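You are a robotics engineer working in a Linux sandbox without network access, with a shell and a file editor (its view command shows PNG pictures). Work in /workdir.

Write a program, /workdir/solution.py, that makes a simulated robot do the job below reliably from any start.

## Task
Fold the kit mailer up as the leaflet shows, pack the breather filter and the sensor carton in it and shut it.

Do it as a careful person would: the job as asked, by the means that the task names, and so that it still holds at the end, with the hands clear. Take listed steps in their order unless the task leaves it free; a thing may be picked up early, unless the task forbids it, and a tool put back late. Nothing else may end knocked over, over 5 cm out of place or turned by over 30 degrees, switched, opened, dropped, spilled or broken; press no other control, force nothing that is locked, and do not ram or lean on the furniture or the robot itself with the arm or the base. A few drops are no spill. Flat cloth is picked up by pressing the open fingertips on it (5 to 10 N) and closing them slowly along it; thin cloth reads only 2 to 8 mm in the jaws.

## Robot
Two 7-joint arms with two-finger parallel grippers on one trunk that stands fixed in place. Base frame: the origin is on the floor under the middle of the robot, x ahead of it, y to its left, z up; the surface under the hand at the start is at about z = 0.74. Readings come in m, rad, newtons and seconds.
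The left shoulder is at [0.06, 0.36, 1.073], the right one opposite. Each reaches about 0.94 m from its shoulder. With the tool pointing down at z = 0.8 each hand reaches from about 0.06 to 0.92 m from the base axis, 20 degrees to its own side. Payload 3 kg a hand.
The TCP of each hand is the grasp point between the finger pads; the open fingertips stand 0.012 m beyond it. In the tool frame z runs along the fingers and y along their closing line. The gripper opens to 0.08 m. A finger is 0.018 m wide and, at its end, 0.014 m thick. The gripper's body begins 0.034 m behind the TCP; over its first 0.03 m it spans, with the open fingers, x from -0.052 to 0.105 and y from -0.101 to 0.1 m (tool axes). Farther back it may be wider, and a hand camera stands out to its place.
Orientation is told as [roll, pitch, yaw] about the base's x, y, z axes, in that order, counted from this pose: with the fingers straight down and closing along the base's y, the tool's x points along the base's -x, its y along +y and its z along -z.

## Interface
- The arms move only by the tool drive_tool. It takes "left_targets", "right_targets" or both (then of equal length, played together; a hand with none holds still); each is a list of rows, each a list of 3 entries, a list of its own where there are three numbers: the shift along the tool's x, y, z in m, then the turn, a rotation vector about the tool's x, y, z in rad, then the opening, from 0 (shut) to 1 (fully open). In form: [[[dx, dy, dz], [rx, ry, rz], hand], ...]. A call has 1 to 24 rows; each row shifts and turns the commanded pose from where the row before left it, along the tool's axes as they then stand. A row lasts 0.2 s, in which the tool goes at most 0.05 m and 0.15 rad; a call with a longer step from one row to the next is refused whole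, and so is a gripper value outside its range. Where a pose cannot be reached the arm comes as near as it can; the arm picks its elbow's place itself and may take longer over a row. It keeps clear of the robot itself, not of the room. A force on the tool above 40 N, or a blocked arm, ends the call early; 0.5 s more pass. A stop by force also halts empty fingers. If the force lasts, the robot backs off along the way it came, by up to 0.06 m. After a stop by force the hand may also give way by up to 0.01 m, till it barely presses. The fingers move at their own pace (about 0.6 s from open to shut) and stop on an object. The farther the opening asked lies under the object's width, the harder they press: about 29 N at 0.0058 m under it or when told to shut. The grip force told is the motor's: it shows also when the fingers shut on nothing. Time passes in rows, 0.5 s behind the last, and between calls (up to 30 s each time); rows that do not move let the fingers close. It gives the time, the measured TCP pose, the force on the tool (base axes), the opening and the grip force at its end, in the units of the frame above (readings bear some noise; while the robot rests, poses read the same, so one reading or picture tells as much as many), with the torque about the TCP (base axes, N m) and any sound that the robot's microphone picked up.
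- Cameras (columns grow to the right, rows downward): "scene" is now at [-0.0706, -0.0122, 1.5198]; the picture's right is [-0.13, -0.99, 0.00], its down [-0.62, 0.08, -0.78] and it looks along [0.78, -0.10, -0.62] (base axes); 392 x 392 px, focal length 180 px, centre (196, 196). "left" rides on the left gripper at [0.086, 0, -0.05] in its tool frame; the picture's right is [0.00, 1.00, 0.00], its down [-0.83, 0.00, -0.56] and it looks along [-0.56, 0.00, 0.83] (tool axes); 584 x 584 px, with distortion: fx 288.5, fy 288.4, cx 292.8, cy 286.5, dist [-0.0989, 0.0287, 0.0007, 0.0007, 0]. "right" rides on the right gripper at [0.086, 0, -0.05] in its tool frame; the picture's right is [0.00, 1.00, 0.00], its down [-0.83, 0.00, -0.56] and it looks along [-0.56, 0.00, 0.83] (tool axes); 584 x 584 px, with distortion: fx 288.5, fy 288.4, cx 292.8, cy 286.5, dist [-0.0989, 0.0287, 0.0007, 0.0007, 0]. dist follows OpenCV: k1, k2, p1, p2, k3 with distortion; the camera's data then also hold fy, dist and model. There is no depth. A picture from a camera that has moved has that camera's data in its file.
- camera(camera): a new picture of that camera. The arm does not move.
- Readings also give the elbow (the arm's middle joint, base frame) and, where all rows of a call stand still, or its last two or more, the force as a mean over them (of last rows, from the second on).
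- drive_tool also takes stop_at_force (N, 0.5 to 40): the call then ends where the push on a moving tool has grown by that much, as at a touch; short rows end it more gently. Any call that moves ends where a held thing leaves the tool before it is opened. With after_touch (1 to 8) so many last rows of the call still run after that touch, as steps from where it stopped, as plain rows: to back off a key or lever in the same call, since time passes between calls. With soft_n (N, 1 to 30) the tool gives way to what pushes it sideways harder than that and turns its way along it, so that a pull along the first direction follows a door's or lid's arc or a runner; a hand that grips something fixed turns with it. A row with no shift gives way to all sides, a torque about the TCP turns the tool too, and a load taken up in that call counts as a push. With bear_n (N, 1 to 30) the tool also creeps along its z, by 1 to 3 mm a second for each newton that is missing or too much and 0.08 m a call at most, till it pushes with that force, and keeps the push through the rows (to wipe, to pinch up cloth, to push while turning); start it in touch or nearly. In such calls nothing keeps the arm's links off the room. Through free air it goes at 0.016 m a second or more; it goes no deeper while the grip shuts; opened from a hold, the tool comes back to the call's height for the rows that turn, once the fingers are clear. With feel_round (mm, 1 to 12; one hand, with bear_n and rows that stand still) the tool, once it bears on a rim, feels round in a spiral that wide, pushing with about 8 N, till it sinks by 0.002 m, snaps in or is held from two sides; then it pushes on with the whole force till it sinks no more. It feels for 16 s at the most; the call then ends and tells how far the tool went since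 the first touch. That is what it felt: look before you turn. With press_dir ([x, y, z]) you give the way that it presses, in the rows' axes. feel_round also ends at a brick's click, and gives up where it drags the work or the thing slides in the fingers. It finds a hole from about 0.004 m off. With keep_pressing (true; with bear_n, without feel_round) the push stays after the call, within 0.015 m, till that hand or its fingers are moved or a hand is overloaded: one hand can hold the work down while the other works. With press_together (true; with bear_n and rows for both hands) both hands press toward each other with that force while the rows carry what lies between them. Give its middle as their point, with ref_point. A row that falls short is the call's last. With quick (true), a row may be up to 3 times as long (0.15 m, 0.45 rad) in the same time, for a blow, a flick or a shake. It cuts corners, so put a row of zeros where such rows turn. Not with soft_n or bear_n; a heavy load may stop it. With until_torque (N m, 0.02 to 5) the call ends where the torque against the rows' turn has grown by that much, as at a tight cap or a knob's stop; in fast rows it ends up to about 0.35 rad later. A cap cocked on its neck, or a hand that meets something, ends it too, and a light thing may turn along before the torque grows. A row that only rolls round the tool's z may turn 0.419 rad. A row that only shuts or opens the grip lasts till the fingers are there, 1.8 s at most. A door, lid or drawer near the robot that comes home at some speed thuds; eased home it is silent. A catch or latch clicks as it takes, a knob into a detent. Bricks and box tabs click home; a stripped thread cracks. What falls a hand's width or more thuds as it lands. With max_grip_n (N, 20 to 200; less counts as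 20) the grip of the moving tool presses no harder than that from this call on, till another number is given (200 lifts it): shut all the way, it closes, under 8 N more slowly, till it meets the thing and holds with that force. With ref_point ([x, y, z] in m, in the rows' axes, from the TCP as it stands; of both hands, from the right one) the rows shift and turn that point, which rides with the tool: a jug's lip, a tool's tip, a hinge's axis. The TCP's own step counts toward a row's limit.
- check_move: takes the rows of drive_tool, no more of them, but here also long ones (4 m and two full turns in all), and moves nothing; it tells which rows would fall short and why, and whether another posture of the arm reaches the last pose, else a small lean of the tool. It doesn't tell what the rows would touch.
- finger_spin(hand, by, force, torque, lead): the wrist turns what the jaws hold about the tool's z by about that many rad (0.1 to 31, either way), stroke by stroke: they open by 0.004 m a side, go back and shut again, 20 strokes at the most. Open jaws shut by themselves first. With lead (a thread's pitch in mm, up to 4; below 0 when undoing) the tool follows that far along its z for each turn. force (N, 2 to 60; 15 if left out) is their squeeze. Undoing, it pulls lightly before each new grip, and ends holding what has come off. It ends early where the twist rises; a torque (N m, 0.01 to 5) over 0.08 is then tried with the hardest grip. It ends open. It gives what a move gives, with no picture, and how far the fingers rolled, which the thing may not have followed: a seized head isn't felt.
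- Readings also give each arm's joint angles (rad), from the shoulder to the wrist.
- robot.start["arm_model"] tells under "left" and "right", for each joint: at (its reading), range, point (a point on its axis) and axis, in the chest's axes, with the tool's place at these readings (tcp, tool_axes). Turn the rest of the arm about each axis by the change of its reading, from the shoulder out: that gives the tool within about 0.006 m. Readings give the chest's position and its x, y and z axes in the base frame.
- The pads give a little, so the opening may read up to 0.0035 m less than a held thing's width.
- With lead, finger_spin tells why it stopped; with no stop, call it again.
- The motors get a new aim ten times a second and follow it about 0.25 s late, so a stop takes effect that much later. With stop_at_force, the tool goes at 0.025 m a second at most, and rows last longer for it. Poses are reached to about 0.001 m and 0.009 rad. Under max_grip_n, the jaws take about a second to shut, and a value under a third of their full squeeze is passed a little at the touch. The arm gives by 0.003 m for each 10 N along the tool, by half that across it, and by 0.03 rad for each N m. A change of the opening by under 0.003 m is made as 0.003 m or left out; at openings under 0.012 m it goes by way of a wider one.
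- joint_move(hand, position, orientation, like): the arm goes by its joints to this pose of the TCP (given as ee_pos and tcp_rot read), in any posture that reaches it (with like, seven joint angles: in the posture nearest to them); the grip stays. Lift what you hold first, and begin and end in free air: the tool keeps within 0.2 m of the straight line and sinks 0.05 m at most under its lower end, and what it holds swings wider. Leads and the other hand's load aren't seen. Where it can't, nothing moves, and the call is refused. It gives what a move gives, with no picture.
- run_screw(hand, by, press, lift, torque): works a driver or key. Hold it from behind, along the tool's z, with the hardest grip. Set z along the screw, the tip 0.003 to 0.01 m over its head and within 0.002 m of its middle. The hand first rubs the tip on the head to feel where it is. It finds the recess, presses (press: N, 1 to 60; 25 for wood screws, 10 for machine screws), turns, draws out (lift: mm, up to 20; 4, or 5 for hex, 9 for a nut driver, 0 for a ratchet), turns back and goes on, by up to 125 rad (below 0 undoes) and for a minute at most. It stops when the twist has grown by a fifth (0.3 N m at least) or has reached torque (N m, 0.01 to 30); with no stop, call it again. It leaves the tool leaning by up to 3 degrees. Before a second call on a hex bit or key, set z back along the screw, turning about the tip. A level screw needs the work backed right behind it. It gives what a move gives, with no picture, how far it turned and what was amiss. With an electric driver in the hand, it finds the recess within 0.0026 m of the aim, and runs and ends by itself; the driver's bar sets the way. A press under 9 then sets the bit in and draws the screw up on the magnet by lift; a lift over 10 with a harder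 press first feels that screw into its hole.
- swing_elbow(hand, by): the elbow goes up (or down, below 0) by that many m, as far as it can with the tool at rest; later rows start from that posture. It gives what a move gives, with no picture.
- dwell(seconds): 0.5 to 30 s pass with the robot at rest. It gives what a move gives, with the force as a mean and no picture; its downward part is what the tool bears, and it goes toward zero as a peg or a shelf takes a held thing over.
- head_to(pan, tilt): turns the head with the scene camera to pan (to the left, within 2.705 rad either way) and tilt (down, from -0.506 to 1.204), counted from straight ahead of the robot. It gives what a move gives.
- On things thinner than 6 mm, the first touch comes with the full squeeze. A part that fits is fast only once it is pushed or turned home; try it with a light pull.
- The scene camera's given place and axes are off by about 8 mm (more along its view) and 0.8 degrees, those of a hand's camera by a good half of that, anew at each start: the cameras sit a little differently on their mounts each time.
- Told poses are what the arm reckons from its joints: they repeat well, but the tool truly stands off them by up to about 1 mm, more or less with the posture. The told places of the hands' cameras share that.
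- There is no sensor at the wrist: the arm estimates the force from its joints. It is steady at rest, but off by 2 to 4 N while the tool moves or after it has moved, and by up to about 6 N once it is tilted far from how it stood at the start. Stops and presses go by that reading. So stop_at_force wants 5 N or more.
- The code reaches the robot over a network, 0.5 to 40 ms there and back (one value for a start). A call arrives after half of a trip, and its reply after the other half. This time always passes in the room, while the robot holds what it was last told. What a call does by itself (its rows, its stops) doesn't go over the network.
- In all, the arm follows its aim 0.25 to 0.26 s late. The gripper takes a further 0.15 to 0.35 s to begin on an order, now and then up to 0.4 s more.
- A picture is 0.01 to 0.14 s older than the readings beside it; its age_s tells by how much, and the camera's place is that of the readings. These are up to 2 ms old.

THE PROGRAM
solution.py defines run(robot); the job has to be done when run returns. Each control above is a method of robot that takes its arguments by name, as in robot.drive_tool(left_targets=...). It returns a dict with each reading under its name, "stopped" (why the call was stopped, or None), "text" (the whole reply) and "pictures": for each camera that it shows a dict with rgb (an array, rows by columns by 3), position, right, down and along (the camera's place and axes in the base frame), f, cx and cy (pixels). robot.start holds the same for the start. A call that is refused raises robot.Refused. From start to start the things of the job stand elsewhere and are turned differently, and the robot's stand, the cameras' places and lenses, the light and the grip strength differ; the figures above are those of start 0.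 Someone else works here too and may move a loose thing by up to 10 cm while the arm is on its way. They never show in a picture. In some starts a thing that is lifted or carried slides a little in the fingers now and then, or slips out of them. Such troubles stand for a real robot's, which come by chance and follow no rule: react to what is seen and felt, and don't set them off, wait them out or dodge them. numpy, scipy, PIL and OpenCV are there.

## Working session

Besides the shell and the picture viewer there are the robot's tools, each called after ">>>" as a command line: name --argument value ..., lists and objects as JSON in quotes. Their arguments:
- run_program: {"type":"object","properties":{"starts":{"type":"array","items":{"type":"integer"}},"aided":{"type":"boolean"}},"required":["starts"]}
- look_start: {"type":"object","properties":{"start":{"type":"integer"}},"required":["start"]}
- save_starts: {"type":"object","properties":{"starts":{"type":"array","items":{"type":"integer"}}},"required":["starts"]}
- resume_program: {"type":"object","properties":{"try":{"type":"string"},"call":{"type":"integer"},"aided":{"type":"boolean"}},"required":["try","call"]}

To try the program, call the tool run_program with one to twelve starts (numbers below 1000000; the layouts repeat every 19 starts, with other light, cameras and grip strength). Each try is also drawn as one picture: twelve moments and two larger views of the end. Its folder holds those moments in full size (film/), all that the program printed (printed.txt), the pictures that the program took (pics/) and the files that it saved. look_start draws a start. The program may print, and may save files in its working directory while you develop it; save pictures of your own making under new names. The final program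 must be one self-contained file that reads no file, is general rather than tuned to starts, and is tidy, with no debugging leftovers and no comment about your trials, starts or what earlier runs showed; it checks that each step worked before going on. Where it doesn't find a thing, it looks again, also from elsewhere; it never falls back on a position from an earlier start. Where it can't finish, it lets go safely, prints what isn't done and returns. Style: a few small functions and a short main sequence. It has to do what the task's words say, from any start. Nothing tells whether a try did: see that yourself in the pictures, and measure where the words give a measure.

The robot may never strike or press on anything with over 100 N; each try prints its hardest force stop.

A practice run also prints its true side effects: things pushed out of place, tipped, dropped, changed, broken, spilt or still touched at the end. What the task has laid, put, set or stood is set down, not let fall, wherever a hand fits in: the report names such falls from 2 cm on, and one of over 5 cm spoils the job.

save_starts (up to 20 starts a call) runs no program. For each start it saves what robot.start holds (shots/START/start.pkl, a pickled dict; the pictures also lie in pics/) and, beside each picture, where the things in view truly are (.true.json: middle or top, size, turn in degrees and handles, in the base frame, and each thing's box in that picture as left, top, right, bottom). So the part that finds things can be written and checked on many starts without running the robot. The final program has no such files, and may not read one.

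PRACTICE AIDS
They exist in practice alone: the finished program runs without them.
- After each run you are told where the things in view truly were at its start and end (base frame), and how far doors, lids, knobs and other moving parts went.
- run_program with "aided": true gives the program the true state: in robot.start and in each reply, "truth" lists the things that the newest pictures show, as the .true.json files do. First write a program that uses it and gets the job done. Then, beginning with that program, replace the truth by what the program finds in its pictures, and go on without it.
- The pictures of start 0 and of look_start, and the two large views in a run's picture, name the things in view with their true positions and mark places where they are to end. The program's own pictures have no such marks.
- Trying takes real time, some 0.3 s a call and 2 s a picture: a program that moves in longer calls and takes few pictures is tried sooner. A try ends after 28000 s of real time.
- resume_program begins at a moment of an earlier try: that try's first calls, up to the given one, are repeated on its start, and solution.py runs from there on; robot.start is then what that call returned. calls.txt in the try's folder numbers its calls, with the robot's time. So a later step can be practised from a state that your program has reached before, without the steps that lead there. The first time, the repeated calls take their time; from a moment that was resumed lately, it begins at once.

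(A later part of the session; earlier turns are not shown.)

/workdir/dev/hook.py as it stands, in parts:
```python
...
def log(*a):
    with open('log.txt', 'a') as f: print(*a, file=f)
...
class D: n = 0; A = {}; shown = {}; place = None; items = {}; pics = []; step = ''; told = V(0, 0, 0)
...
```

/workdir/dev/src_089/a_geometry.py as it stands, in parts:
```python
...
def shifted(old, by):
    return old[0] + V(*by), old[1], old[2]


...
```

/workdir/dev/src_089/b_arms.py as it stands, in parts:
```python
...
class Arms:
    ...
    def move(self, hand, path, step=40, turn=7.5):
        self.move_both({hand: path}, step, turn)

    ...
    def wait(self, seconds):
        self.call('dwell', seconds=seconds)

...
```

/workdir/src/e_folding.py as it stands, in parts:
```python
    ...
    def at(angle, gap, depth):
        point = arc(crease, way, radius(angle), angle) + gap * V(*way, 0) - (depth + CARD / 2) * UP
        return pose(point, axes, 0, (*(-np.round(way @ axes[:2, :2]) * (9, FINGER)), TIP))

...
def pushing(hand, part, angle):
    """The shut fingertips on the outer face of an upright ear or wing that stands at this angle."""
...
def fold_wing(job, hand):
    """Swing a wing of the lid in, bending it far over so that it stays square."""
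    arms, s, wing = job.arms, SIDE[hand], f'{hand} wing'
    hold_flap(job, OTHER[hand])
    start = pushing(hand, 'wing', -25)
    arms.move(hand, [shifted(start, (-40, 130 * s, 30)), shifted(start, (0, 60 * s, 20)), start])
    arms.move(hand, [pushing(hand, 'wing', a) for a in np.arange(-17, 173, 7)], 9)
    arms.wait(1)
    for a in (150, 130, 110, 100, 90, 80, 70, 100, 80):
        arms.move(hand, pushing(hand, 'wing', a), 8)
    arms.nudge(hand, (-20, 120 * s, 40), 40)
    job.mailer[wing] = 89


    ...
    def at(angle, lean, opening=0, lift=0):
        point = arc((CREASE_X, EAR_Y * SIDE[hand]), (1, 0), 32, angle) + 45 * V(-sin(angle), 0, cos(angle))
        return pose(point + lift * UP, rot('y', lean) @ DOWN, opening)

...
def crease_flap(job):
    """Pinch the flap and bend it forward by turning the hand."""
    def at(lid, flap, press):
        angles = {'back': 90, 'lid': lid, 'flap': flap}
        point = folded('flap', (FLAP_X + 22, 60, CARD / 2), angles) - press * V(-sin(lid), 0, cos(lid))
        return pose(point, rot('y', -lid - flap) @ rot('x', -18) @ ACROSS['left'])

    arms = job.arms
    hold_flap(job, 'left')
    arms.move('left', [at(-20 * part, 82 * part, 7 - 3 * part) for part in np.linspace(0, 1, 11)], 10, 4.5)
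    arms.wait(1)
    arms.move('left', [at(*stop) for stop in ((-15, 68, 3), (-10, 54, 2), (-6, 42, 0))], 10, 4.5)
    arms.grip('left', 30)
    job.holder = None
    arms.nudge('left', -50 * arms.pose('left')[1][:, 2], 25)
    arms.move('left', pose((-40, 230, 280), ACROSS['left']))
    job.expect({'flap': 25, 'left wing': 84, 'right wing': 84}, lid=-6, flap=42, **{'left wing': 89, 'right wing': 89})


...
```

```bash
cd /workdir && python3 - <<'E'
p='src/e_folding.py'; s=open(p).read()
s=s.replace("""    arms.move(hand, [pushing(hand, 'wing', a) for a in np.arange(-17, 173, 7)], 9)
    arms.wait(1)
    for a in (150, 130, 110, 100, 90, 80, 70, 100, 80):
        arms.move(hand, pushing(hand, 'wing', a), 8)
""","""    arms.move(hand, [pushing(hand, 'wing', a) for a in np.arange(-17, 159, 7)], 9)
    arms.wait(1)
    arms.move(hand, [pushing(hand, 'wing', a) for a in np.linspace(158, 70, 9)], 12)
""")
s=s.replace("""    arms.move('left', [at(-20 * part, 82 * part, 7 - 3 * part) for part in np.linspace(0, 1, 11)], 10, 4.5)
    arms.wait(1)
    arms.move('left', [at(*stop) for stop in ((-15, 68, 3), (-10, 54, 2), (-6, 42, 0))], 10, 4.5)
""","""    arms.move('left', [at(lid, 0, 8) for lid in (0, -5, -10, -15)], 10, 4.5)
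    arms.move('left', [at(-15, flap, 8) for flap in range(10, 81, 10)], 10, 5)
    arms.move('left', [at(*stop) for stop in ((-15, 65, 8), (-15, 42, 8), (-10, 42, 8), (-4, 42, 8), (-4, 42, 0))], 10, 5)
""")
open(p,'w').write(s)
E
./mk2 from=091_start0:13 v=wing,flap,lid chunk=crease_flap,fold_wing,shut_lid
```

```text
resume at call 327
```

>>> resume_program --try "091_start0" --call 15 --aided true

```text
start 0: the program ran to its end; ended at 36 s after 5 calls; force stops 1, the hardest at 143 N; side effects: none; picture: runs/092_start0/film.png
truly, at the start (base frame, m): kit mailer middle [0.53, 0.05, 0.741], turned -93.0 degrees; breather filter middle [0.686, 0.25, 0.76], turned 163.0 degrees; kit mailer inside top [0.534, 0.05, 0.743], turned -93.0 degrees; sensor carton middle [0.662, -0.178, 0.754], turned 0.0 degrees; kit mailer right back ear middle [0.62, -0.089, 0.741], turned to 0.0 degrees (shut 90.0, open 0.0); kit mailer right inner wall middle [0.519, -0.159, 0.741], turned to 0.0 degrees (shut 90.0, open 0.0); kit mailer right wall top middle [0.521, -0.124, 0.741], turned to 0.0 degrees (shut 90.0, open 0.0); kit mailer right lid wing middle [0.72, -0.08, 0.741], turned to 0.0 degrees (shut 90.0, open 0.0); kit mailer right outer wall middle [0.523, -0.09, 0.741], turned to 0.0 degrees (shut 90.0, open 0.0); kit mailer left front ear middle [0.44, 0.19, 0.741], turned to -0.0 degrees (shut 90.0, open 0.0); kit mailer left outer wall middle [0.537, 0.19, 0.741], turned to 0.0 degrees (shut 90.0, open 0.0); kit mailer left wall top middle [0.538, 0.225, 0.741], turned to 0.0 degrees (shut 90.0, open 0.0); kit mailer left inner wall middle [0.54, 0.259, 0.741], turned to 0.0 degrees (shut 90.0, open 0.0); kit mailer back wall middle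 [0.628, 0.045, 0.741], turned to -0.0 degrees (shut 90.0, open 0.0); kit mailer right front ear middle [0.426, -0.08, 0.741], turned to -0.0 degrees (shut 90.0, open 0.0); kit mailer lid middle [0.724, 0.041, 0.741], turned to -0.0 degrees (shut 90.0, open 0.0)
truly, at the end (base frame, m): kit mailer middle [0.53, 0.05, 0.741], turned -93.0 degrees; breather filter middle [0.686, 0.25, 0.76], turned 163.0 degrees; kit mailer inside top [0.534, 0.05, 0.743], turned -93.0 degrees; sensor carton middle [0.662, -0.178, 0.754], turned 0.0 degrees; kit mailer right back ear middle [0.62, -0.089, 0.741], turned to 0.0 degrees (shut 90.0, open 0.0); kit mailer right outer wall middle [0.523, -0.09, 0.741], turned to 0.0 degrees (shut 90.0, open 0.0); kit mailer right wall top middle [0.521, -0.124, 0.741], turned to 0.0 degrees (shut 90.0, open 0.0); kit mailer back wall middle [0.628, 0.045, 0.741], turned to -0.0 degrees (shut 90.0, open 0.0); kit mailer right inner wall middle [0.519, -0.159, 0.741], turned to 0.0 degrees (shut 90.0, open 0.0); kit mailer right lid wing middle [0.72, -0.08, 0.741], turned to 0.0 degrees (shut 90.0, open 0.0); kit mailer lid middle [0.724, 0.041, 0.741], turned to -0.0 degrees (shut 90.0, open 0.0); kit mailer right front ear middle [0.426, -0.08, 0.741], turned to -0.0 degrees (shut 90.0, open 0.0); kit mailer front wall middle [0.432, 0.055, 0.741], turned to 0.0 degrees (shut 90.0, open 0.0); kit mailer left back ear middle [0.633, 0.18, 0.741], turned to 0.0 degrees (shut 90.0, open 0.0); kit mailer tuck flap middle [0.817, 0.036, 0.741], turned to -0.0 degrees (shut 90.0, open 0.0); kit mailer left outer wall middle [0.537, 0.19, 0.741], turned to 0.0 degrees (shut 90.0, open 0.0)
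truly, parts that move: kit mailer right back ear turns from 90 (shut) to 0 (open) degrees: 0 at the start, 0 to 0 on the way, 0 at the end; kit mailer right inner wall turns from 90 (shut) to 0 (open) degrees: 0 at the start, 0 to 0 on the way, 0 at the end; kit mailer right wall top turns from 90 (shut) to 0 (open) degrees: 0 at the start, 0 to 0 on the way, 0 at the end; kit mailer right lid wing turns from 90 (shut) to 0 (open) degrees: 0 at the start, 0 to 0 on the way, 0 at the end; kit mailer right outer wall turns from 90 (shut) to 0 (open) degrees: 0 at the start, 0 to 0 on the way, 0 at the end; kit mailer left front ear turns from 90 (shut) to 0 (open) degrees: -0 at the start, -0 to -0 on the way, -0 at the end; kit mailer left outer wall turns from 90 (shut) to 0 (open) degrees: 0 at the start, 0 to 0 on the way, 0 at the end; kit mailer left wall top turns from 90 (shut) to 0 (open) degrees: 0 at the start, 0 to 0 on the way, 0 at the end
fold the left wing: the jaws missed the card
```

```bash
cd /workdir && head -3 runs/091_start0/calls.txt; tail -2 runs/091_start0/calls.txt
```

```text
1 2.5 s drive_tool
2 6.7 s joint_move
3 10.7 s joint_move
377 699.0 s camera
378 702.6 s camera
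```

>>> resume_program --try "091_start0" --call 327 --aided true

```text
start 0: the program ran to its end; ended at 708 s after 71 calls; force stops 0; side effects: none; picture: runs/093_start0/film.png
truly, at the start (base frame, m): kit mailer middle [0.53, 0.05, 0.741], turned -93.0 degrees; breather filter middle [0.686, 0.25, 0.76], turned 163.0 degrees; kit mailer inside top [0.534, 0.05, 0.743], turned -93.0 degrees; sensor carton middle [0.662, -0.178, 0.754], turned 0.0 degrees; kit mailer right back ear middle [0.62, -0.089, 0.741], turned to 0.0 degrees (shut 90.0, open 0.0); kit mailer right inner wall middle [0.519, -0.159, 0.741], turned to 0.0 degrees (shut 90.0, open 0.0); kit mailer right wall top middle [0.521, -0.124, 0.741], turned to 0.0 degrees (shut 90.0, open 0.0); kit mailer right lid wing middle [0.72, -0.08, 0.741], turned to 0.0 degrees (shut 90.0, open 0.0); kit mailer right outer wall middle [0.523, -0.09, 0.741], turned to 0.0 degrees (shut 90.0, open 0.0); kit mailer left front ear middle [0.44, 0.19, 0.741], turned to -0.0 degrees (shut 90.0, open 0.0); kit mailer left outer wall middle [0.537, 0.19, 0.741], turned to 0.0 degrees (shut 90.0, open 0.0); kit mailer left wall top middle [0.538, 0.225, 0.741], turned to 0.0 degrees (shut 90.0, open 0.0); kit mailer left inner wall middle [0.54, 0.259, 0.741], turned to 0.0 degrees (shut 90.0, open 0.0); kit mailer back wall middle [0.628, 0.045, 0.741], turned to -0.0 degrees (shut 90.0, open 0.0); kit mailer right front ear middle [0.426, -0.08, 0.741], turned to -0.0 degrees (shut 90.0, open 0.0); kit mailer lid middle [0.724, 0.041, 0.741], turned to -0.0 degrees (shut 90.0, open 0.0)
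truly, at the end (base frame, m): kit mailer middle [0.529, 0.016, 0.741], turned -90.0 degrees; breather filter middle [0.529, 0.061, 0.763], turned 163.0 degrees; kit mailer inside top [0.533, 0.016, 0.743], turned -90.0 degrees; sensor carton middle [0.531, -0.028, 0.757], turned 1.0 degrees; kit mailer tuck flap middle [0.582, 0.016, 0.956], turned to 40.2 degrees (shut 90.0, open 0.0); kit mailer left lid wing middle [0.574, 0.116, 0.872], turned to 82.6 degrees (shut 90.0, open 0.0); kit mailer right lid wing middle [0.575, -0.084, 0.872], turned to 82.1 degrees (shut 90.0, open 0.0); kit mailer lid middle [0.597, 0.016, 0.869], turned to -2.1 degrees (shut 90.0, open 0.0); kit mailer left wall top middle [0.528, 0.121, 0.805], turned to 88.9 degrees (shut 90.0, open 0.0); kit mailer right wall top middle [0.529, -0.089, 0.805], turned to 89.1 degrees (shut 90.0, open 0.0); kit mailer left outer wall middle [0.528, 0.124, 0.773], turned to 89.6 degrees (shut 90.0, open 0.0); kit mailer left inner wall middle [0.528, 0.117, 0.774], turned to 90.5 degrees (shut 90.0, open 0.0); kit mailer right outer wall middle [0.529, -0.093, 0.773], turned to 89.6 degrees (shut 90.0, open 0.0); kit mailer right inner wall middle [0.529, -0.086, 0.774], turned to 90.3 degrees (shut 90.0, open 0.0); kit mailer back wall middle [0.595, 0.016, 0.773], turned to 90.1 degrees (shut 90.0, open 0.0); kit mailer front wall middle [0.462, 0.016, 0.773], turned to 90.2 degrees (shut 90.0, open 0.0)
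truly, parts that move: kit mailer right back ear turns from 90 (shut) to 0 (open) degrees: 0 at the start, 0 to 89.6 on the way, 89.6 at the end; kit mailer right inner wall turns from 90 (shut) to 0 (open) degrees: 0 at the start, 0 to 90.3 on the way, 90.3 at the end; kit mailer right wall top turns from 90 (shut) to 0 (open) degrees: 0 at the start, 0 to 89.1 on the way, 89.1 at the end; kit mailer right lid wing turns from 90 (shut) to 0 (open) degrees: 0 at the start, -0.6 to 149.7 on the way, 82.1 at the end; kit mailer right outer wall turns from 90 (shut) to 0 (open) degrees: 0 at the start, 0 to 89.6 on the way, 89.6 at the end; kit mailer left front ear turns from 90 (shut) to 0 (open) degrees: -0 at the start, -0 to -0 on the way, -0 at the end; kit mailer left outer wall turns from 90 (shut) to 0 (open) degrees: 0 at the start, 0 to 89.6 on the way, 89.6 at the end; kit mailer left wall top turns from 90 (shut) to 0 (open) degrees: 0 at the start, 0 to 88.9 on the way, 88.9 at the end
fold the flap: the left wing crease stands at 84 degrees
```

```bash
cd /workdir && ./lg 1 170 | grep -v "views_from\|stand_by\|home:"
```

```text
runs/093_start0
== 13 fold the left wing call 327 t=618
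  328 take_hold:762 @[524.3  14.8  -0.1] r[ 71. -61. 217.] F[-1. -1.  1.]
  329 take_hold:763 r[ 66. -61. 217.] F[-0. -1.  1.]
  330 take_hold:764 r[ 66. -61. 217.] F[-0. -1.  1.] w3/29
  331 take_hold:765 r[ 67. -61. 217.] F[-0. -3. 14.] w3/29
  332 fold_wing:889 l[102. 126. 150.] F[-0.  1. -1.]
  333 fold_wing:890 l[ 93. 133. 150.] F[-0.  0. -1.]
  334 fold_wing:890 lw=3 l[ 83. 139. 151.] F[ 1.  0. -1.]
  335 fold_wing:890 lw=12 l[ 74. 140. 151.] F[2. 0. 2.]
  336 fold_wing:890 lw=23 l[ 63. 141. 151.] F[1. 2. 3.]
  337 fold_wing:890 lw=37 l[ 53. 137. 151.] F[1. 4. 1.]
  338 fold_wing:890 lw=55 l[ 43. 131. 150.] F[1. 3. 0.]
  339 fold_wing:890 lw=70 l[ 35. 124. 150.] F[ 3.  3. -1.]
  340 fold_wing:890 lw=85 l[ 30. 115. 150.] F[ 1.  3. -1.]
  341 fold_wing:890 lw=100 l[ 27. 105. 150.] F[-1.  3.  0.]
  342 fold_wing:890 lw=116 l[ 26.  96. 150.] F[ 0.  3. -0.]
  343 fold_wing:890 lw=131 l[ 27.  85. 150.] F[-0.  4. -0.]
  344 fold_wing:890 lw=144 l[ 32.  74. 150.] F[-3.  3.  0.]
  345 fold_wing:890 lw=150 @[529.7  17.7  -3.2] l[ 40.  66. 150.] F[-3.  4.  1.]
  347 fold_wing:892 lw=141 l[ 34.  72. 150.] F[-1.  1.  1.]
  348 fold_wing:892 lw=121 l[ 26.  88. 150.] F[0. 0. 0.]
  349 fold_wing:892 lw=101 l[ 27. 104. 151.] F[-2.  1.  0.]
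  350 fold_wing:892 lw=83 @[527.7  16.2  -1.7] l[ 33. 119. 150.] F[ 1.  0. -0.]
  351 fold_wing:892 l[ 37. 126. 150.] F[ 0.  0. -1.]
  352 fold_wing:893 l[ 17. 245. 191.] F[-1.  1.  1.]
== 14 fold the right wing call 352 t=648
  353 take_hold:762 l[ 67.  59. 217.] F[-2. -1. -0.]
  354 take_hold:763 l[ 67.  59. 216.] F[-1. -1. -0.]
  355 take_hold:764 @[524.8  14.7   0.2] l[ 67.  59. 217.] F[ 1.  0. -1.] w3/29
  356 take_hold:765 l[ 67.  59. 217.] F[-1.  2. 14.] w3/28
  357 let_go:780 r[ 67. -61. 216.] F[ 1. -1.  0.] w3/29
  358 let_go:781 r[ 67. -61. 218.] F[-0. -0.  1.]
  359 let_go:783 r[ 66. -61. 277.] F[ 1.  1. -0.]
  360 let_go:784 r[  86. -190.  318.] F[-0.  1. -0.]
  361 fold_wing:889 r[ 102. -126.  151.] F[-0. -0.  0.]
  362 fold_wing:890 r[  92. -133.  152.] F[ 1. -1. -1.]
  363 fold_wing:890 rw=4 r[  82. -139.  152.] F[1. 1. 2.]
  364 fold_wing:890 rw=13 r[  73. -142.  151.] F[3. 1. 2.]
  365 fold_wing:890 rw=24 r[  63. -142.  151.] F[ 1. -3. -0.]
  366 fold_wing:890 rw=37 r[  51. -139.  150.] F[ 1. -3.  2.]
  367 fold_wing:890 rw=56 r[  41. -132.  150.] F[-1. -3.  2.]
  368 fold_wing:890 rw=69 r[  35. -125.  150.] F[ 0. -2.  0.]
  369 fold_wing:890 rw=86 r[  29. -115.  151.] F[-2. -2.  1.]
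  370 fold_wing:890 rw=98 r[  27. -106.  151.] F[ 1. -4.  0.]
  371 fold_wing:890 rw=114 r[ 25. -96. 151.] F[ 1. -3. -0.]
  372 fold_wing:890 rw=129 r[ 26. -85. 151.] F[-0. -3. -0.]
  373 fold_wing:890 rw=143 r[ 32. -76. 151.] F[-3. -3.  1.]
  374 fold_wing:890 rw=150 @[529.3  12.    2.5] r[ 39. -67. 151.] F[-5. -4.  0.]
  376 fold_wing:892 rw=141 r[ 34. -73. 151.] F[-1.  0. -0.]
  377 fold_wing:892 rw=120 r[ 26. -90. 152.] F[-1. -1.  0.]
  378 fold_wing:892 rw=100 r[  27. -105.  151.] F[ 0. -1.  0.]
  379 fold_wing:892 rw=82 r[  32. -120.  153.] F[-1. -1.  1.]
  380 fold_wing:892 r[  37. -126.  152.] F[-1. -1.  1.]
  381 fold_wing:893 r[  17. -247.  193.] F[-0.  1.  1.]
== 15 fold the flap call 381 t=686
  382 crease_flap:1007 lid=-5 l[ 81.  60. 216.] F[ 0.  2. 16.] w3/29
  383 crease_flap:1007 lid=-15 @[526.2  14.1   0.6] l[107.  60. 211.] F[ 0.  1. 12.] w3/29
  384 crease_flap:1008 flap=19 l[ 98.  60. 212.] F[ 1.  2. 14.] w3/29
  385 crease_flap:1008 flap=40 l[ 90.  59. 210.] F[ 1.  3. 16.] w3/29
  386 crease_flap:1008 flap=62 l[ 84.  59. 204.] F[ 1.  2. 20.] w3/28
  387 crease_flap:1008 flap=83 l[ 80.  59. 198.] F[ 2.  0. 18.] w3/29
  388 crease_flap:1009 flap=45 l[ 90.  59. 208.] F[ 1. -0. 15.] w3/29
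  389 crease_flap:1009 lid=-5 l[ 63.  59. 210.] F[ 0.  1. 18.] w3/29
  390 crease_flap:1009 flap=42 @[528.7  15.9   0.2] l[ 64.  60. 211.] F[-1.  3.  1.] w3/29
  391 crease_flap:1010 lid=-2 l[ 63.  60. 211.] F[-1.  2.  1.]
  392 crease_flap:1012 l[ 34.  76. 249.] F[-1.  2.  1.]
  393 crease_flap:1013 l[-39. 229. 281.] F[-0.  1. -1.]
  397 LOOK [529.   15.7   0.2] err [ 0.4 -0.1 -0. ] lid=-2(-2) flap=40(40) lw=84(83) rw=83(82) n=599 4s
PRINT fold the flap: the left wing crease stands at 84 degrees
  397 WITHDRAW
```

```bash
cd /workdir && cat > dev/x.py <<'E'
def probe(job):
    arms = job.arms; hand = 'left'; s = 1
    def off():
        arms.move(hand, pushing(hand, 'wing', 62), 8); arms.wait(1); log('REST', D.A['left wing'], D.A['lid'])
    arms.move(hand, [shifted(pushing(hand, 'wing', 62), (0, 40, 0)), pushing(hand, 'wing', 62)]); log('REST0', D.A['left wing'])
    for top, hold in ((98, 0.5), (98, 3), (98, 10), (120, 10), (152, 10), (98, 2)):
        arms.move(hand, [pushing(hand, 'wing', a) for a in np.linspace(70, top, 8)], 8); arms.wait(hold); log('HELD', top, hold, D.A['left wing'])
        arms.move(hand, [pushing(hand, 'wing', a) for a in np.linspace(top, 70, 8)], 8)
        off()
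STEPS = list(STEPS); STEPS[14] = ('probe', probe)
E
./mk2 from=093_start0:14 last=15 extra=dev/x.py
```

```text
resume at call 352
```

>>> resume_program --try "093_start0" --call 352 --aided true

```text
start 0: the program ran to its end; ended at 732 s after 31 calls; force stops 0; side effects: sk box flap is still touched; picture: runs/094_start0/film.png
truly, at the start (base frame, m): kit mailer middle [0.53, 0.05, 0.741], turned -93.0 degrees; breather filter middle [0.686, 0.25, 0.76], turned 163.0 degrees; kit mailer inside top [0.534, 0.05, 0.743], turned -93.0 degrees; sensor carton middle [0.662, -0.178, 0.754], turned 0.0 degrees; kit mailer right back ear middle [0.62, -0.089, 0.741], turned to 0.0 degrees (shut 90.0, open 0.0); kit mailer right inner wall middle [0.519, -0.159, 0.741], turned to 0.0 degrees (shut 90.0, open 0.0); kit mailer right wall top middle [0.521, -0.124, 0.741], turned to 0.0 degrees (shut 90.0, open 0.0); kit mailer right lid wing middle [0.72, -0.08, 0.741], turned to 0.0 degrees (shut 90.0, open 0.0); kit mailer right outer wall middle [0.523, -0.09, 0.741], turned to 0.0 degrees (shut 90.0, open 0.0); kit mailer left front ear middle [0.44, 0.19, 0.741], turned to -0.0 degrees (shut 90.0, open 0.0); kit mailer left outer wall middle [0.537, 0.19, 0.741], turned to 0.0 degrees (shut 90.0, open 0.0); kit mailer left wall top middle [0.538, 0.225, 0.741], turned to 0.0 degrees (shut 90.0, open 0.0); kit mailer left inner wall middle [0.54, 0.259, 0.741], turned to 0.0 degrees (shut 90.0, open 0.0); kit mailer back wall middle [0.628, 0.045, 0.741], turned to -0.0 degrees (shut 90.0, open 0.0); kit mailer right front ear middle [0.426, -0.08, 0.741], turned to -0.0 degrees (shut 90.0, open 0.0); kit mailer lid middle [0.724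, 0.041, 0.741], turned to -0.0 degrees (shut 90.0, open 0.0)
truly, at the end (base frame, m): kit mailer middle [0.527, 0.016, 0.742], turned -91.0 degrees; breather filter middle [0.528, 0.061, 0.763], turned 162.0 degrees; kit mailer inside top [0.531, 0.016, 0.743], turned -91.0 degrees; sensor carton middle [0.527, -0.028, 0.757], turned -1.0 degrees; kit mailer left lid wing middle [0.571, 0.113, 0.871], turned to 87.4 degrees (shut 90.0, open 0.0); kit mailer tuck flap middle [0.594, 0.015, 0.962], turned to 0.9 degrees (shut 90.0, open 0.0); kit mailer left wall top middle [0.528, 0.121, 0.805], turned to 88.9 degrees (shut 90.0, open 0.0); kit mailer right lid wing middle [0.592, -0.106, 0.871], turned to -0.6 degrees (shut 90.0, open 0.0); kit mailer lid middle [0.594, 0.015, 0.869], turned to -0.4 degrees (shut 90.0, open 0.0); kit mailer left back ear middle [0.564, 0.12, 0.772], turned to 89.6 degrees (shut 90.0, open 0.0); kit mailer left outer wall middle [0.528, 0.124, 0.773], turned to 89.6 degrees (shut 90.0, open 0.0); kit mailer left inner wall middle [0.528, 0.117, 0.774], turned to 90.5 degrees (shut 90.0, open 0.0); kit mailer left front ear middle [0.491, 0.121, 0.772], turned to 89.6 degrees (shut 90.0, open 0.0); kit mailer right wall top middle [0.525, -0.09, 0.805], turned to 89.1 degrees (shut 90.0, open 0.0); kit mailer back wall middle [0.593, 0.015, 0.773], turned to 90.0 degrees (shut 90.0, open 0.0); kit mailer right back ear middle [0.562, -0.09, 0.772], turned to 89.6 degrees (shut 90.0, open 0.0)
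truly, parts that move: kit mailer right back ear turns from 90 (shut) to 0 (open) degrees: 0 at the start, 0 to 89.6 on the way, 89.6 at the end; kit mailer right inner wall turns from 90 (shut) to 0 (open) degrees: 0 at the start, 0 to 90.3 on the way, 90.3 at the end; kit mailer right wall top turns from 90 (shut) to 0 (open) degrees: 0 at the start, 0 to 89.1 on the way, 89.1 at the end; kit mailer right lid wing turns from 90 (shut) to 0 (open) degrees: 0 at the start, -0.6 to 0 on the way, -0.6 at the end; kit mailer right outer wall turns from 90 (shut) to 0 (open) degrees: 0 at the start, 0 to 89.6 on the way, 89.6 at the end; kit mailer left front ear turns from 90 (shut) to 0 (open) degrees: -0 at the start, -0 to 89.6 on the way, 89.6 at the end; kit mailer left outer wall turns from 90 (shut) to 0 (open) degrees: 0 at the start, 0 to 89.6 on the way, 89.6 at the end; kit mailer left wall top turns from 90 (shut) to 0 (open) degrees: 0 at the start, 0 to 88.9 on the way, 88.9 at the end
```

```bash
cd /workdir && ./lg 1 170 | grep "REST\|HELD\|Trace\|Error"
```

```text
REST0 82.7
HELD 98 0.5 96.5
REST 82.7 -0.7
HELD 98 3 96.9
REST 82.7 -0.6
HELD 98 10 96.5
REST 82.7 -0.5
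HELD 120 10 119.4
REST 82.7 -0.5
HELD 152 10 147.9
REST 87.4 -0.5
HELD 98 2 97.3
REST 87.4 -0.4
```

```bash
cd /workdir && python3 - <<'E'
p='src/e_folding.py'; s=open(p).read()
s=s.replace("""np.arange(-17, 159, 7)], 9)
    arms.wait(1)
""","""np.arange(-17, 159, 7)], 9)
    arms.wait(15)
""")
open(p,'w').write(s)
E
./mk2 from=091_start0:13 v=lid chunk=shut_lid
```

```text
resume at call 327
```

>>> resume_program --try "091_start0" --call 327 --aided true

```text
start 0: the program ran to its end; ended at 758 s after 63 calls; force stops 0; side effects: none; picture: runs/095_start0/film.png
truly, at the start (base frame, m): kit mailer middle [0.53, 0.05, 0.741], turned -93.0 degrees; breather filter middle [0.686, 0.25, 0.76], turned 163.0 degrees; kit mailer inside top [0.534, 0.05, 0.743], turned -93.0 degrees; sensor carton middle [0.662, -0.178, 0.754], turned 0.0 degrees; kit mailer right back ear middle [0.62, -0.089, 0.741], turned to 0.0 degrees (shut 90.0, open 0.0); kit mailer right inner wall middle [0.519, -0.159, 0.741], turned to 0.0 degrees (shut 90.0, open 0.0); kit mailer right wall top middle [0.521, -0.124, 0.741], turned to 0.0 degrees (shut 90.0, open 0.0); kit mailer right lid wing middle [0.72, -0.08, 0.741], turned to 0.0 degrees (shut 90.0, open 0.0); kit mailer right outer wall middle [0.523, -0.09, 0.741], turned to 0.0 degrees (shut 90.0, open 0.0); kit mailer left front ear middle [0.44, 0.19, 0.741], turned to -0.0 degrees (shut 90.0, open 0.0); kit mailer left outer wall middle [0.537, 0.19, 0.741], turned to 0.0 degrees (shut 90.0, open 0.0); kit mailer left wall top middle [0.538, 0.225, 0.741], turned to 0.0 degrees (shut 90.0, open 0.0); kit mailer left inner wall middle [0.54, 0.259, 0.741], turned to 0.0 degrees (shut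 90.0, open 0.0); kit mailer back wall middle [0.628, 0.045, 0.741], turned to -0.0 degrees (shut 90.0, open 0.0); kit mailer right front ear middle [0.426, -0.08, 0.741], turned to -0.0 degrees (shut 90.0, open 0.0); kit mailer lid middle [0.724, 0.041, 0.741], turned to -0.0 degrees (shut 90.0, open 0.0)
truly, at the end (base frame, m): kit mailer left wall top middle [0.542, 0.12, 0.805], turned to 88.8 degrees (shut 90.0, open 0.0); kit mailer left outer wall middle [0.542, 0.123, 0.773], turned to 89.6 degrees (shut 90.0, open 0.0); kit mailer left inner wall middle [0.542, 0.116, 0.774], turned to 90.5 degrees (shut 90.0, open 0.0); kit mailer left lid wing middle [0.542, 0.112, 0.779], turned to 89.9 degrees (shut 90.0, open 0.0); kit mailer right wall top middle [0.544, -0.091, 0.805], turned to 89.1 degrees (shut 90.0, open 0.0); kit mailer right outer wall middle [0.544, -0.094, 0.773], turned to 89.6 degrees (shut 90.0, open 0.0); kit mailer right inner wall middle [0.544, -0.087, 0.774], turned to 90.3 degrees (shut 90.0, open 0.0); kit mailer right lid wing middle [0.543, -0.082, 0.779], turned to 89.8 degrees (shut 90.0, open 0.0); kit mailer lid middle [0.543, 0.015, 0.802], turned to 91.0 degrees (shut 90.0, open 0.0)
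truly, parts that move: kit mailer right back ear turns from 90 (shut) to 0 (open) degrees: 0 at the start, 0 to 89.6 on the way, 89.6 at the end; kit mailer right inner wall turns from 90 (shut) to 0 (open) degrees: 0 at the start, 0 to 90.3 on the way, 90.3 at the end; kit mailer right wall top turns from 90 (shut) to 0 (open) degrees: 0 at the start, 0 to 89.1 on the way, 89.1 at the end; kit mailer right lid wing turns from 90 (shut) to 0 (open) degrees: 0 at the start, -0.6 to 150.3 on the way, 89.8 at the end; kit mailer right outer wall turns from 90 (shut) to 0 (open) degrees: 0 at the start, 0 to 89.6 on the way, 89.6 at the end; kit mailer left front ear turns from 90 (shut) to 0 (open) degrees: -0 at the start, -0 to -0 on the way, -0 at the end; kit mailer left outer wall turns from 90 (shut) to 0 (open) degrees: 0 at the start, 0 to 89.6 on the way, 89.6 at the end; kit mailer left wall top turns from 90 (shut) to 0 (open) degrees: 0 at the start, 0 to 88.9 on the way, 88.8 at the end
```

```bash
cd /workdir && ./lg 1 170 | grep -v "views_from\|stand_by\|home:"
```

```text
runs/095_start0
== 13 fold the left wing call 327 t=618
  328 take_hold:762 @[524.3  14.8  -0.1] r[ 71. -61. 217.] F[-1. -1.  1.]
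  334 fold_wing:890 lw=150 @[529.3  17.2  -3. ] l[ 40.  65. 150.] F[-4.  4. -1.]
  336 fold_wing:892 lw=90 l[ 38. 126. 150.] F[ 0.  1. -1.]
== 14 fold the right wing call 337 t=654
  338 take_hold:762 @[526.2  15.2  -0.6] l[ 67.  59. 217.] F[1. 0. 0.]
  348 fold_wing:890 rw=150 @[528.7  12.3   2.2] r[ 39. -67. 151.] F[-5. -5. -0.]
  350 fold_wing:892 rw=90 r[  37. -127.  151.] F[-2.  0. -0.]
== 15 fold the flap call 351 t=696
  352 crease_flap:1007 lid=-15 @[526.4  13.3   0.8] l[106.  60. 211.] F[ 1.  3. 13.] w3/29
  353 crease_flap:1008 lid=-12 flap=82 l[ 80.  59. 198.] F[-0.  3. 18.] w3/29
  354 crease_flap:1009 lid=-4 flap=42 l[ 63.  59. 212.] F[-1.  2.  0.] w3/29
  361 LOOK [528.2  14.6   0.2] err [ 0.6 -0.  -0.1] lid=-2(-2) flap=40(40) lw=91(90) rw=91(90) n=597 3s
== 16 shut the lid call 361 t=711
  362 shut_lid:1037 l[ 75.   0. 249.] F[-0. -1.  0.]
  363 shut_lid:1038 lid=-1 flap=49 @[528.8  14.    0. ] l[ 68.   0. 233.] F[-1.  0.  3.]
  364 shut_lid:1038 flap=67 l[ 57.   0. 217.] F[-2. -1.  4.]
  365 shut_lid:1038 flap=87 l[ 52.   0. 198.] F[-1.  3.  5.]
  366 shut_lid:1040 flap=107 @[531.2  14.2   0. ] l[ 50.   0. 179.] F[-2.  1.  2.]
  367 shut_lid:1040 lid=2 flap=124 @[534.6  14.8  -0.2] l[ 54.   1. 163.] F[-1. -1.  6.]
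  368 shut_lid:1041 lid=10 l[ 40.   0. 160.] F[-1. -1.  2.]
  369 shut_lid:1041 lid=17 l[ 25.   1. 154.] F[-2.  0.  4.]
  370 shut_lid:1041 lid=24 l[ 13.   0. 147.] F[-1.  0.  4.]
  371 shut_lid:1041 lid=33 l[  2.   0. 137.] F[0. 1. 4.]
  372 shut_lid:1041 lid=42 l[ -9.   1. 126.] F[-0.  2.  4.]
  373 shut_lid:1041 lid=51 l[-17.   1. 113.] F[-1.  1.  2.]
  374 shut_lid:1041 lid=59 l[-24.   1. 100.] F[-1.  3.  3.] w39/4
  375 shut_lid:1041 lid=68 l[-28.   0.  86.] F[-0.  1.  2.] w39/4
  376 shut_lid:1043 lid=71 flap=102 @[540.4  15.    0.2] l[-32.   1.  86.] F[-0.  1.  3.]
  377 shut_lid:1043 lid=75 l[-31.   1.  88.] F[-1.  0.  2.]
  378 shut_lid:1043 l[-35.   1.  97.] F[-1.  0.  2.]
  379 shut_lid:1044 lid=89 flap=91 @[543.2  14.6   0.5] l[-28.   1.  67.] F[-2. -0.  2.]
  380 shut_lid:1045 l[-28.   0.  63.] F[-3.  1.  8.]
  381 shut_lid:1046 l[-28.   1.  81.] F[-0.  0.  1.]
  382 shut_lid:1047 l[-28.   1. 181.] F[-0.  0. -1.]
  386 LOOK [542.1  14.3   0.3] err [-1.1 -0.3 -0.2] lid=119(91) n=481 2s
  386 WITHDRAW
DONE 758.4 {'rbe': 90, 'ri': 90, 'rt': 89, 'rw': 90, 'ro': 90, 'lfe': 90, 'lo': 90, 'lt': 89, 'li': 90, 'back': 91, 'rfe': 90, 'lid': 91, 'lbe': 90, 'lw': 90, 'front': 89
```

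View /workdir/runs/095_start0/film.png

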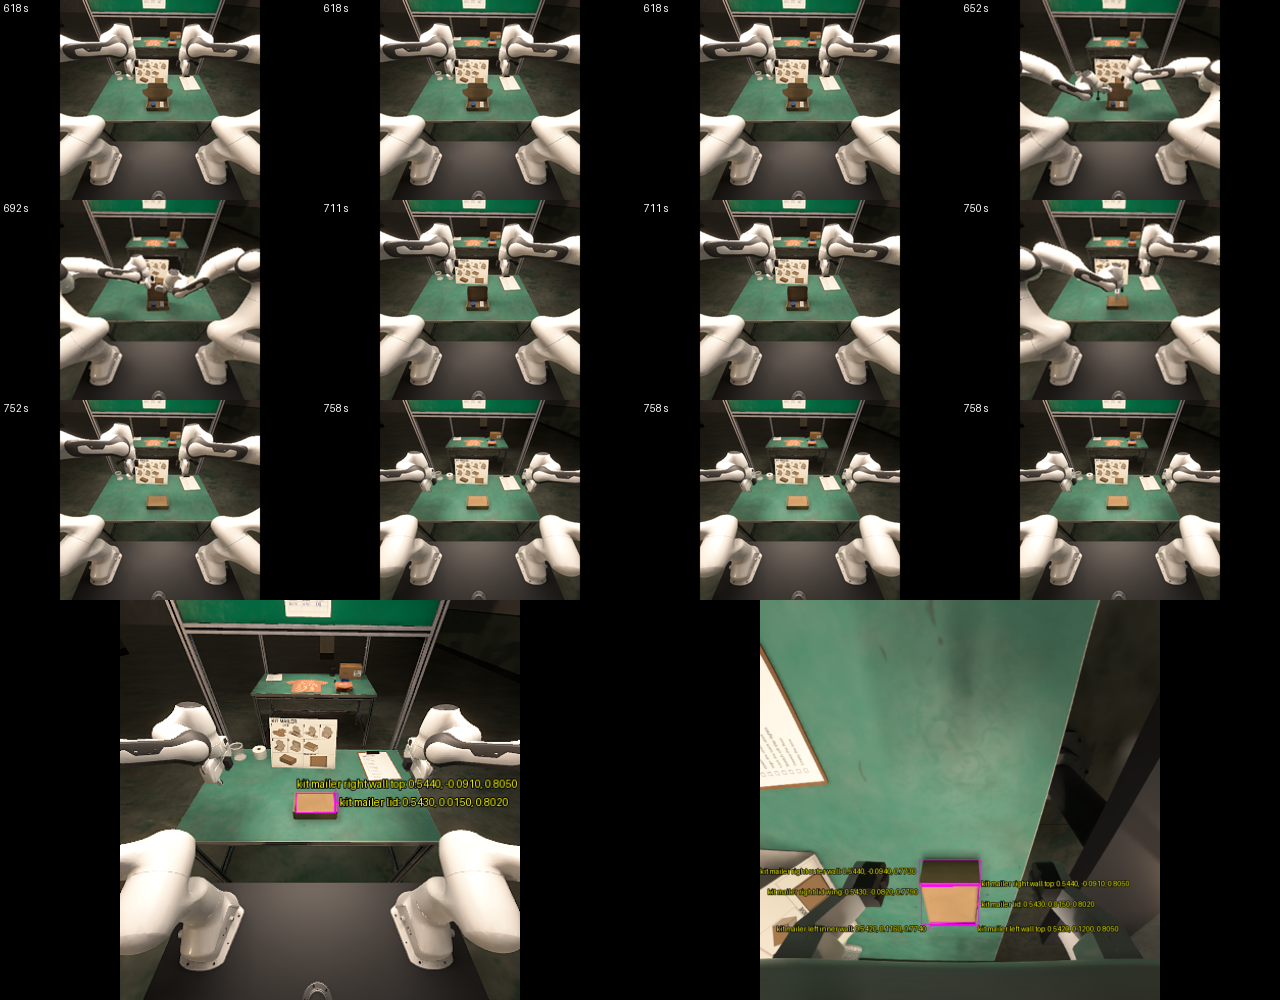

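```bash
cd /workdir && ls runs/095_start0/pics | tail -5; cat dev/ov.py | head -30; python3 dev/ov.py runs/095_start0/look386.pkl /tmp/o.png
```

```text
443_right.png
444_scene.json
444_scene.png
448_scene.json
448_scene.png
"""ov.py look.pkl [out] : fitted (red) and true (cyan) outlines"""
import sys,pickle,glob
exec(''.join(open(f).read() for f in sorted(glob.glob('/workdir/src/[a-c]*.py'))))
def truth(L):
    m=Mailer(L['after']); m.update(L['A']); m.update(zip(PLACE,L['place'])); return m
def draw(L, models, size=584):
    out=[]
    for cam,p in L['pics']:
        v=View(cam,p); k=size/p['rgb'].shape[0]
        im=cv2.resize((255*(p['rgb']/255.)**.6).astype('u1'),(size,size),interpolation=cv2.INTER_CUBIC)
        for m,c in zip(models,((255,0,0),(0,255,255))):
            for pn in PANELS:
                px=(m.pixels(v,pn,CORNERS[pn][::2]+V(0,0,1.5))+.5)*k-.5
                cv2.polylines(im,[(px*16).astype('i4')],True,c,1,shift=4)
        for _,pn,pts,nr,seen in models[0].edges(v,3):
            for q in seen: cv2.circle(im,tuple(((q+.5)*k).astype(int).tolist()),1,(255,255,0),-1)
        out.append(im)
    return np.hstack(out)
if __name__=='__main__':
    L=pickle.load(open(sys.argv[1],'rb'))
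    ms=[Mailer(L['after'])]+([truth(L)] if L['place'] is not None else [])
    cv2.imwrite(sys.argv[2] if len(sys.argv)>2 else '/workdir/pics/ov.png',draw(L,ms,700 if len(L['pics'])<3 else 600)[...,::-1])
```

View /tmp/o.png

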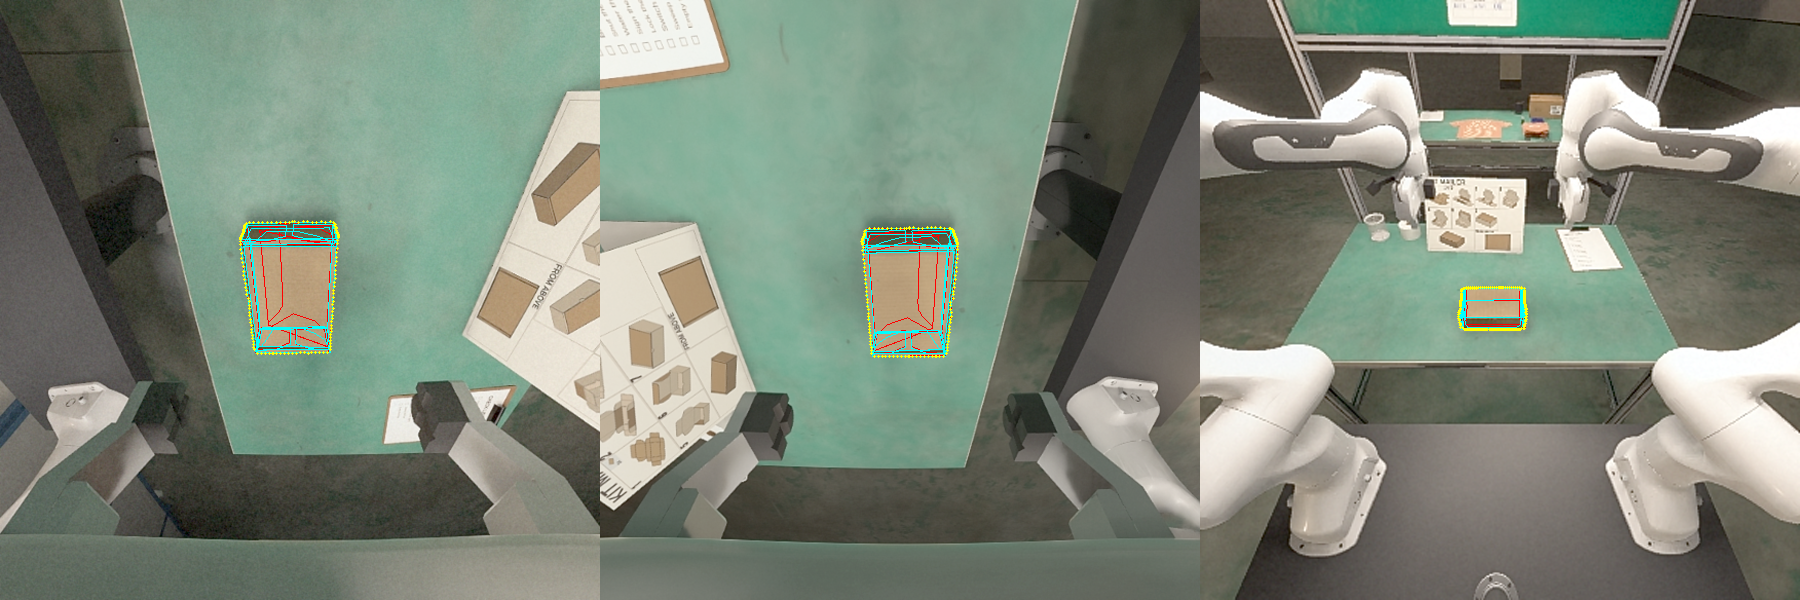

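```bash
cd /workdir && cp -r src dev/src_095 && ./mk2
```

```text
(no output)
```

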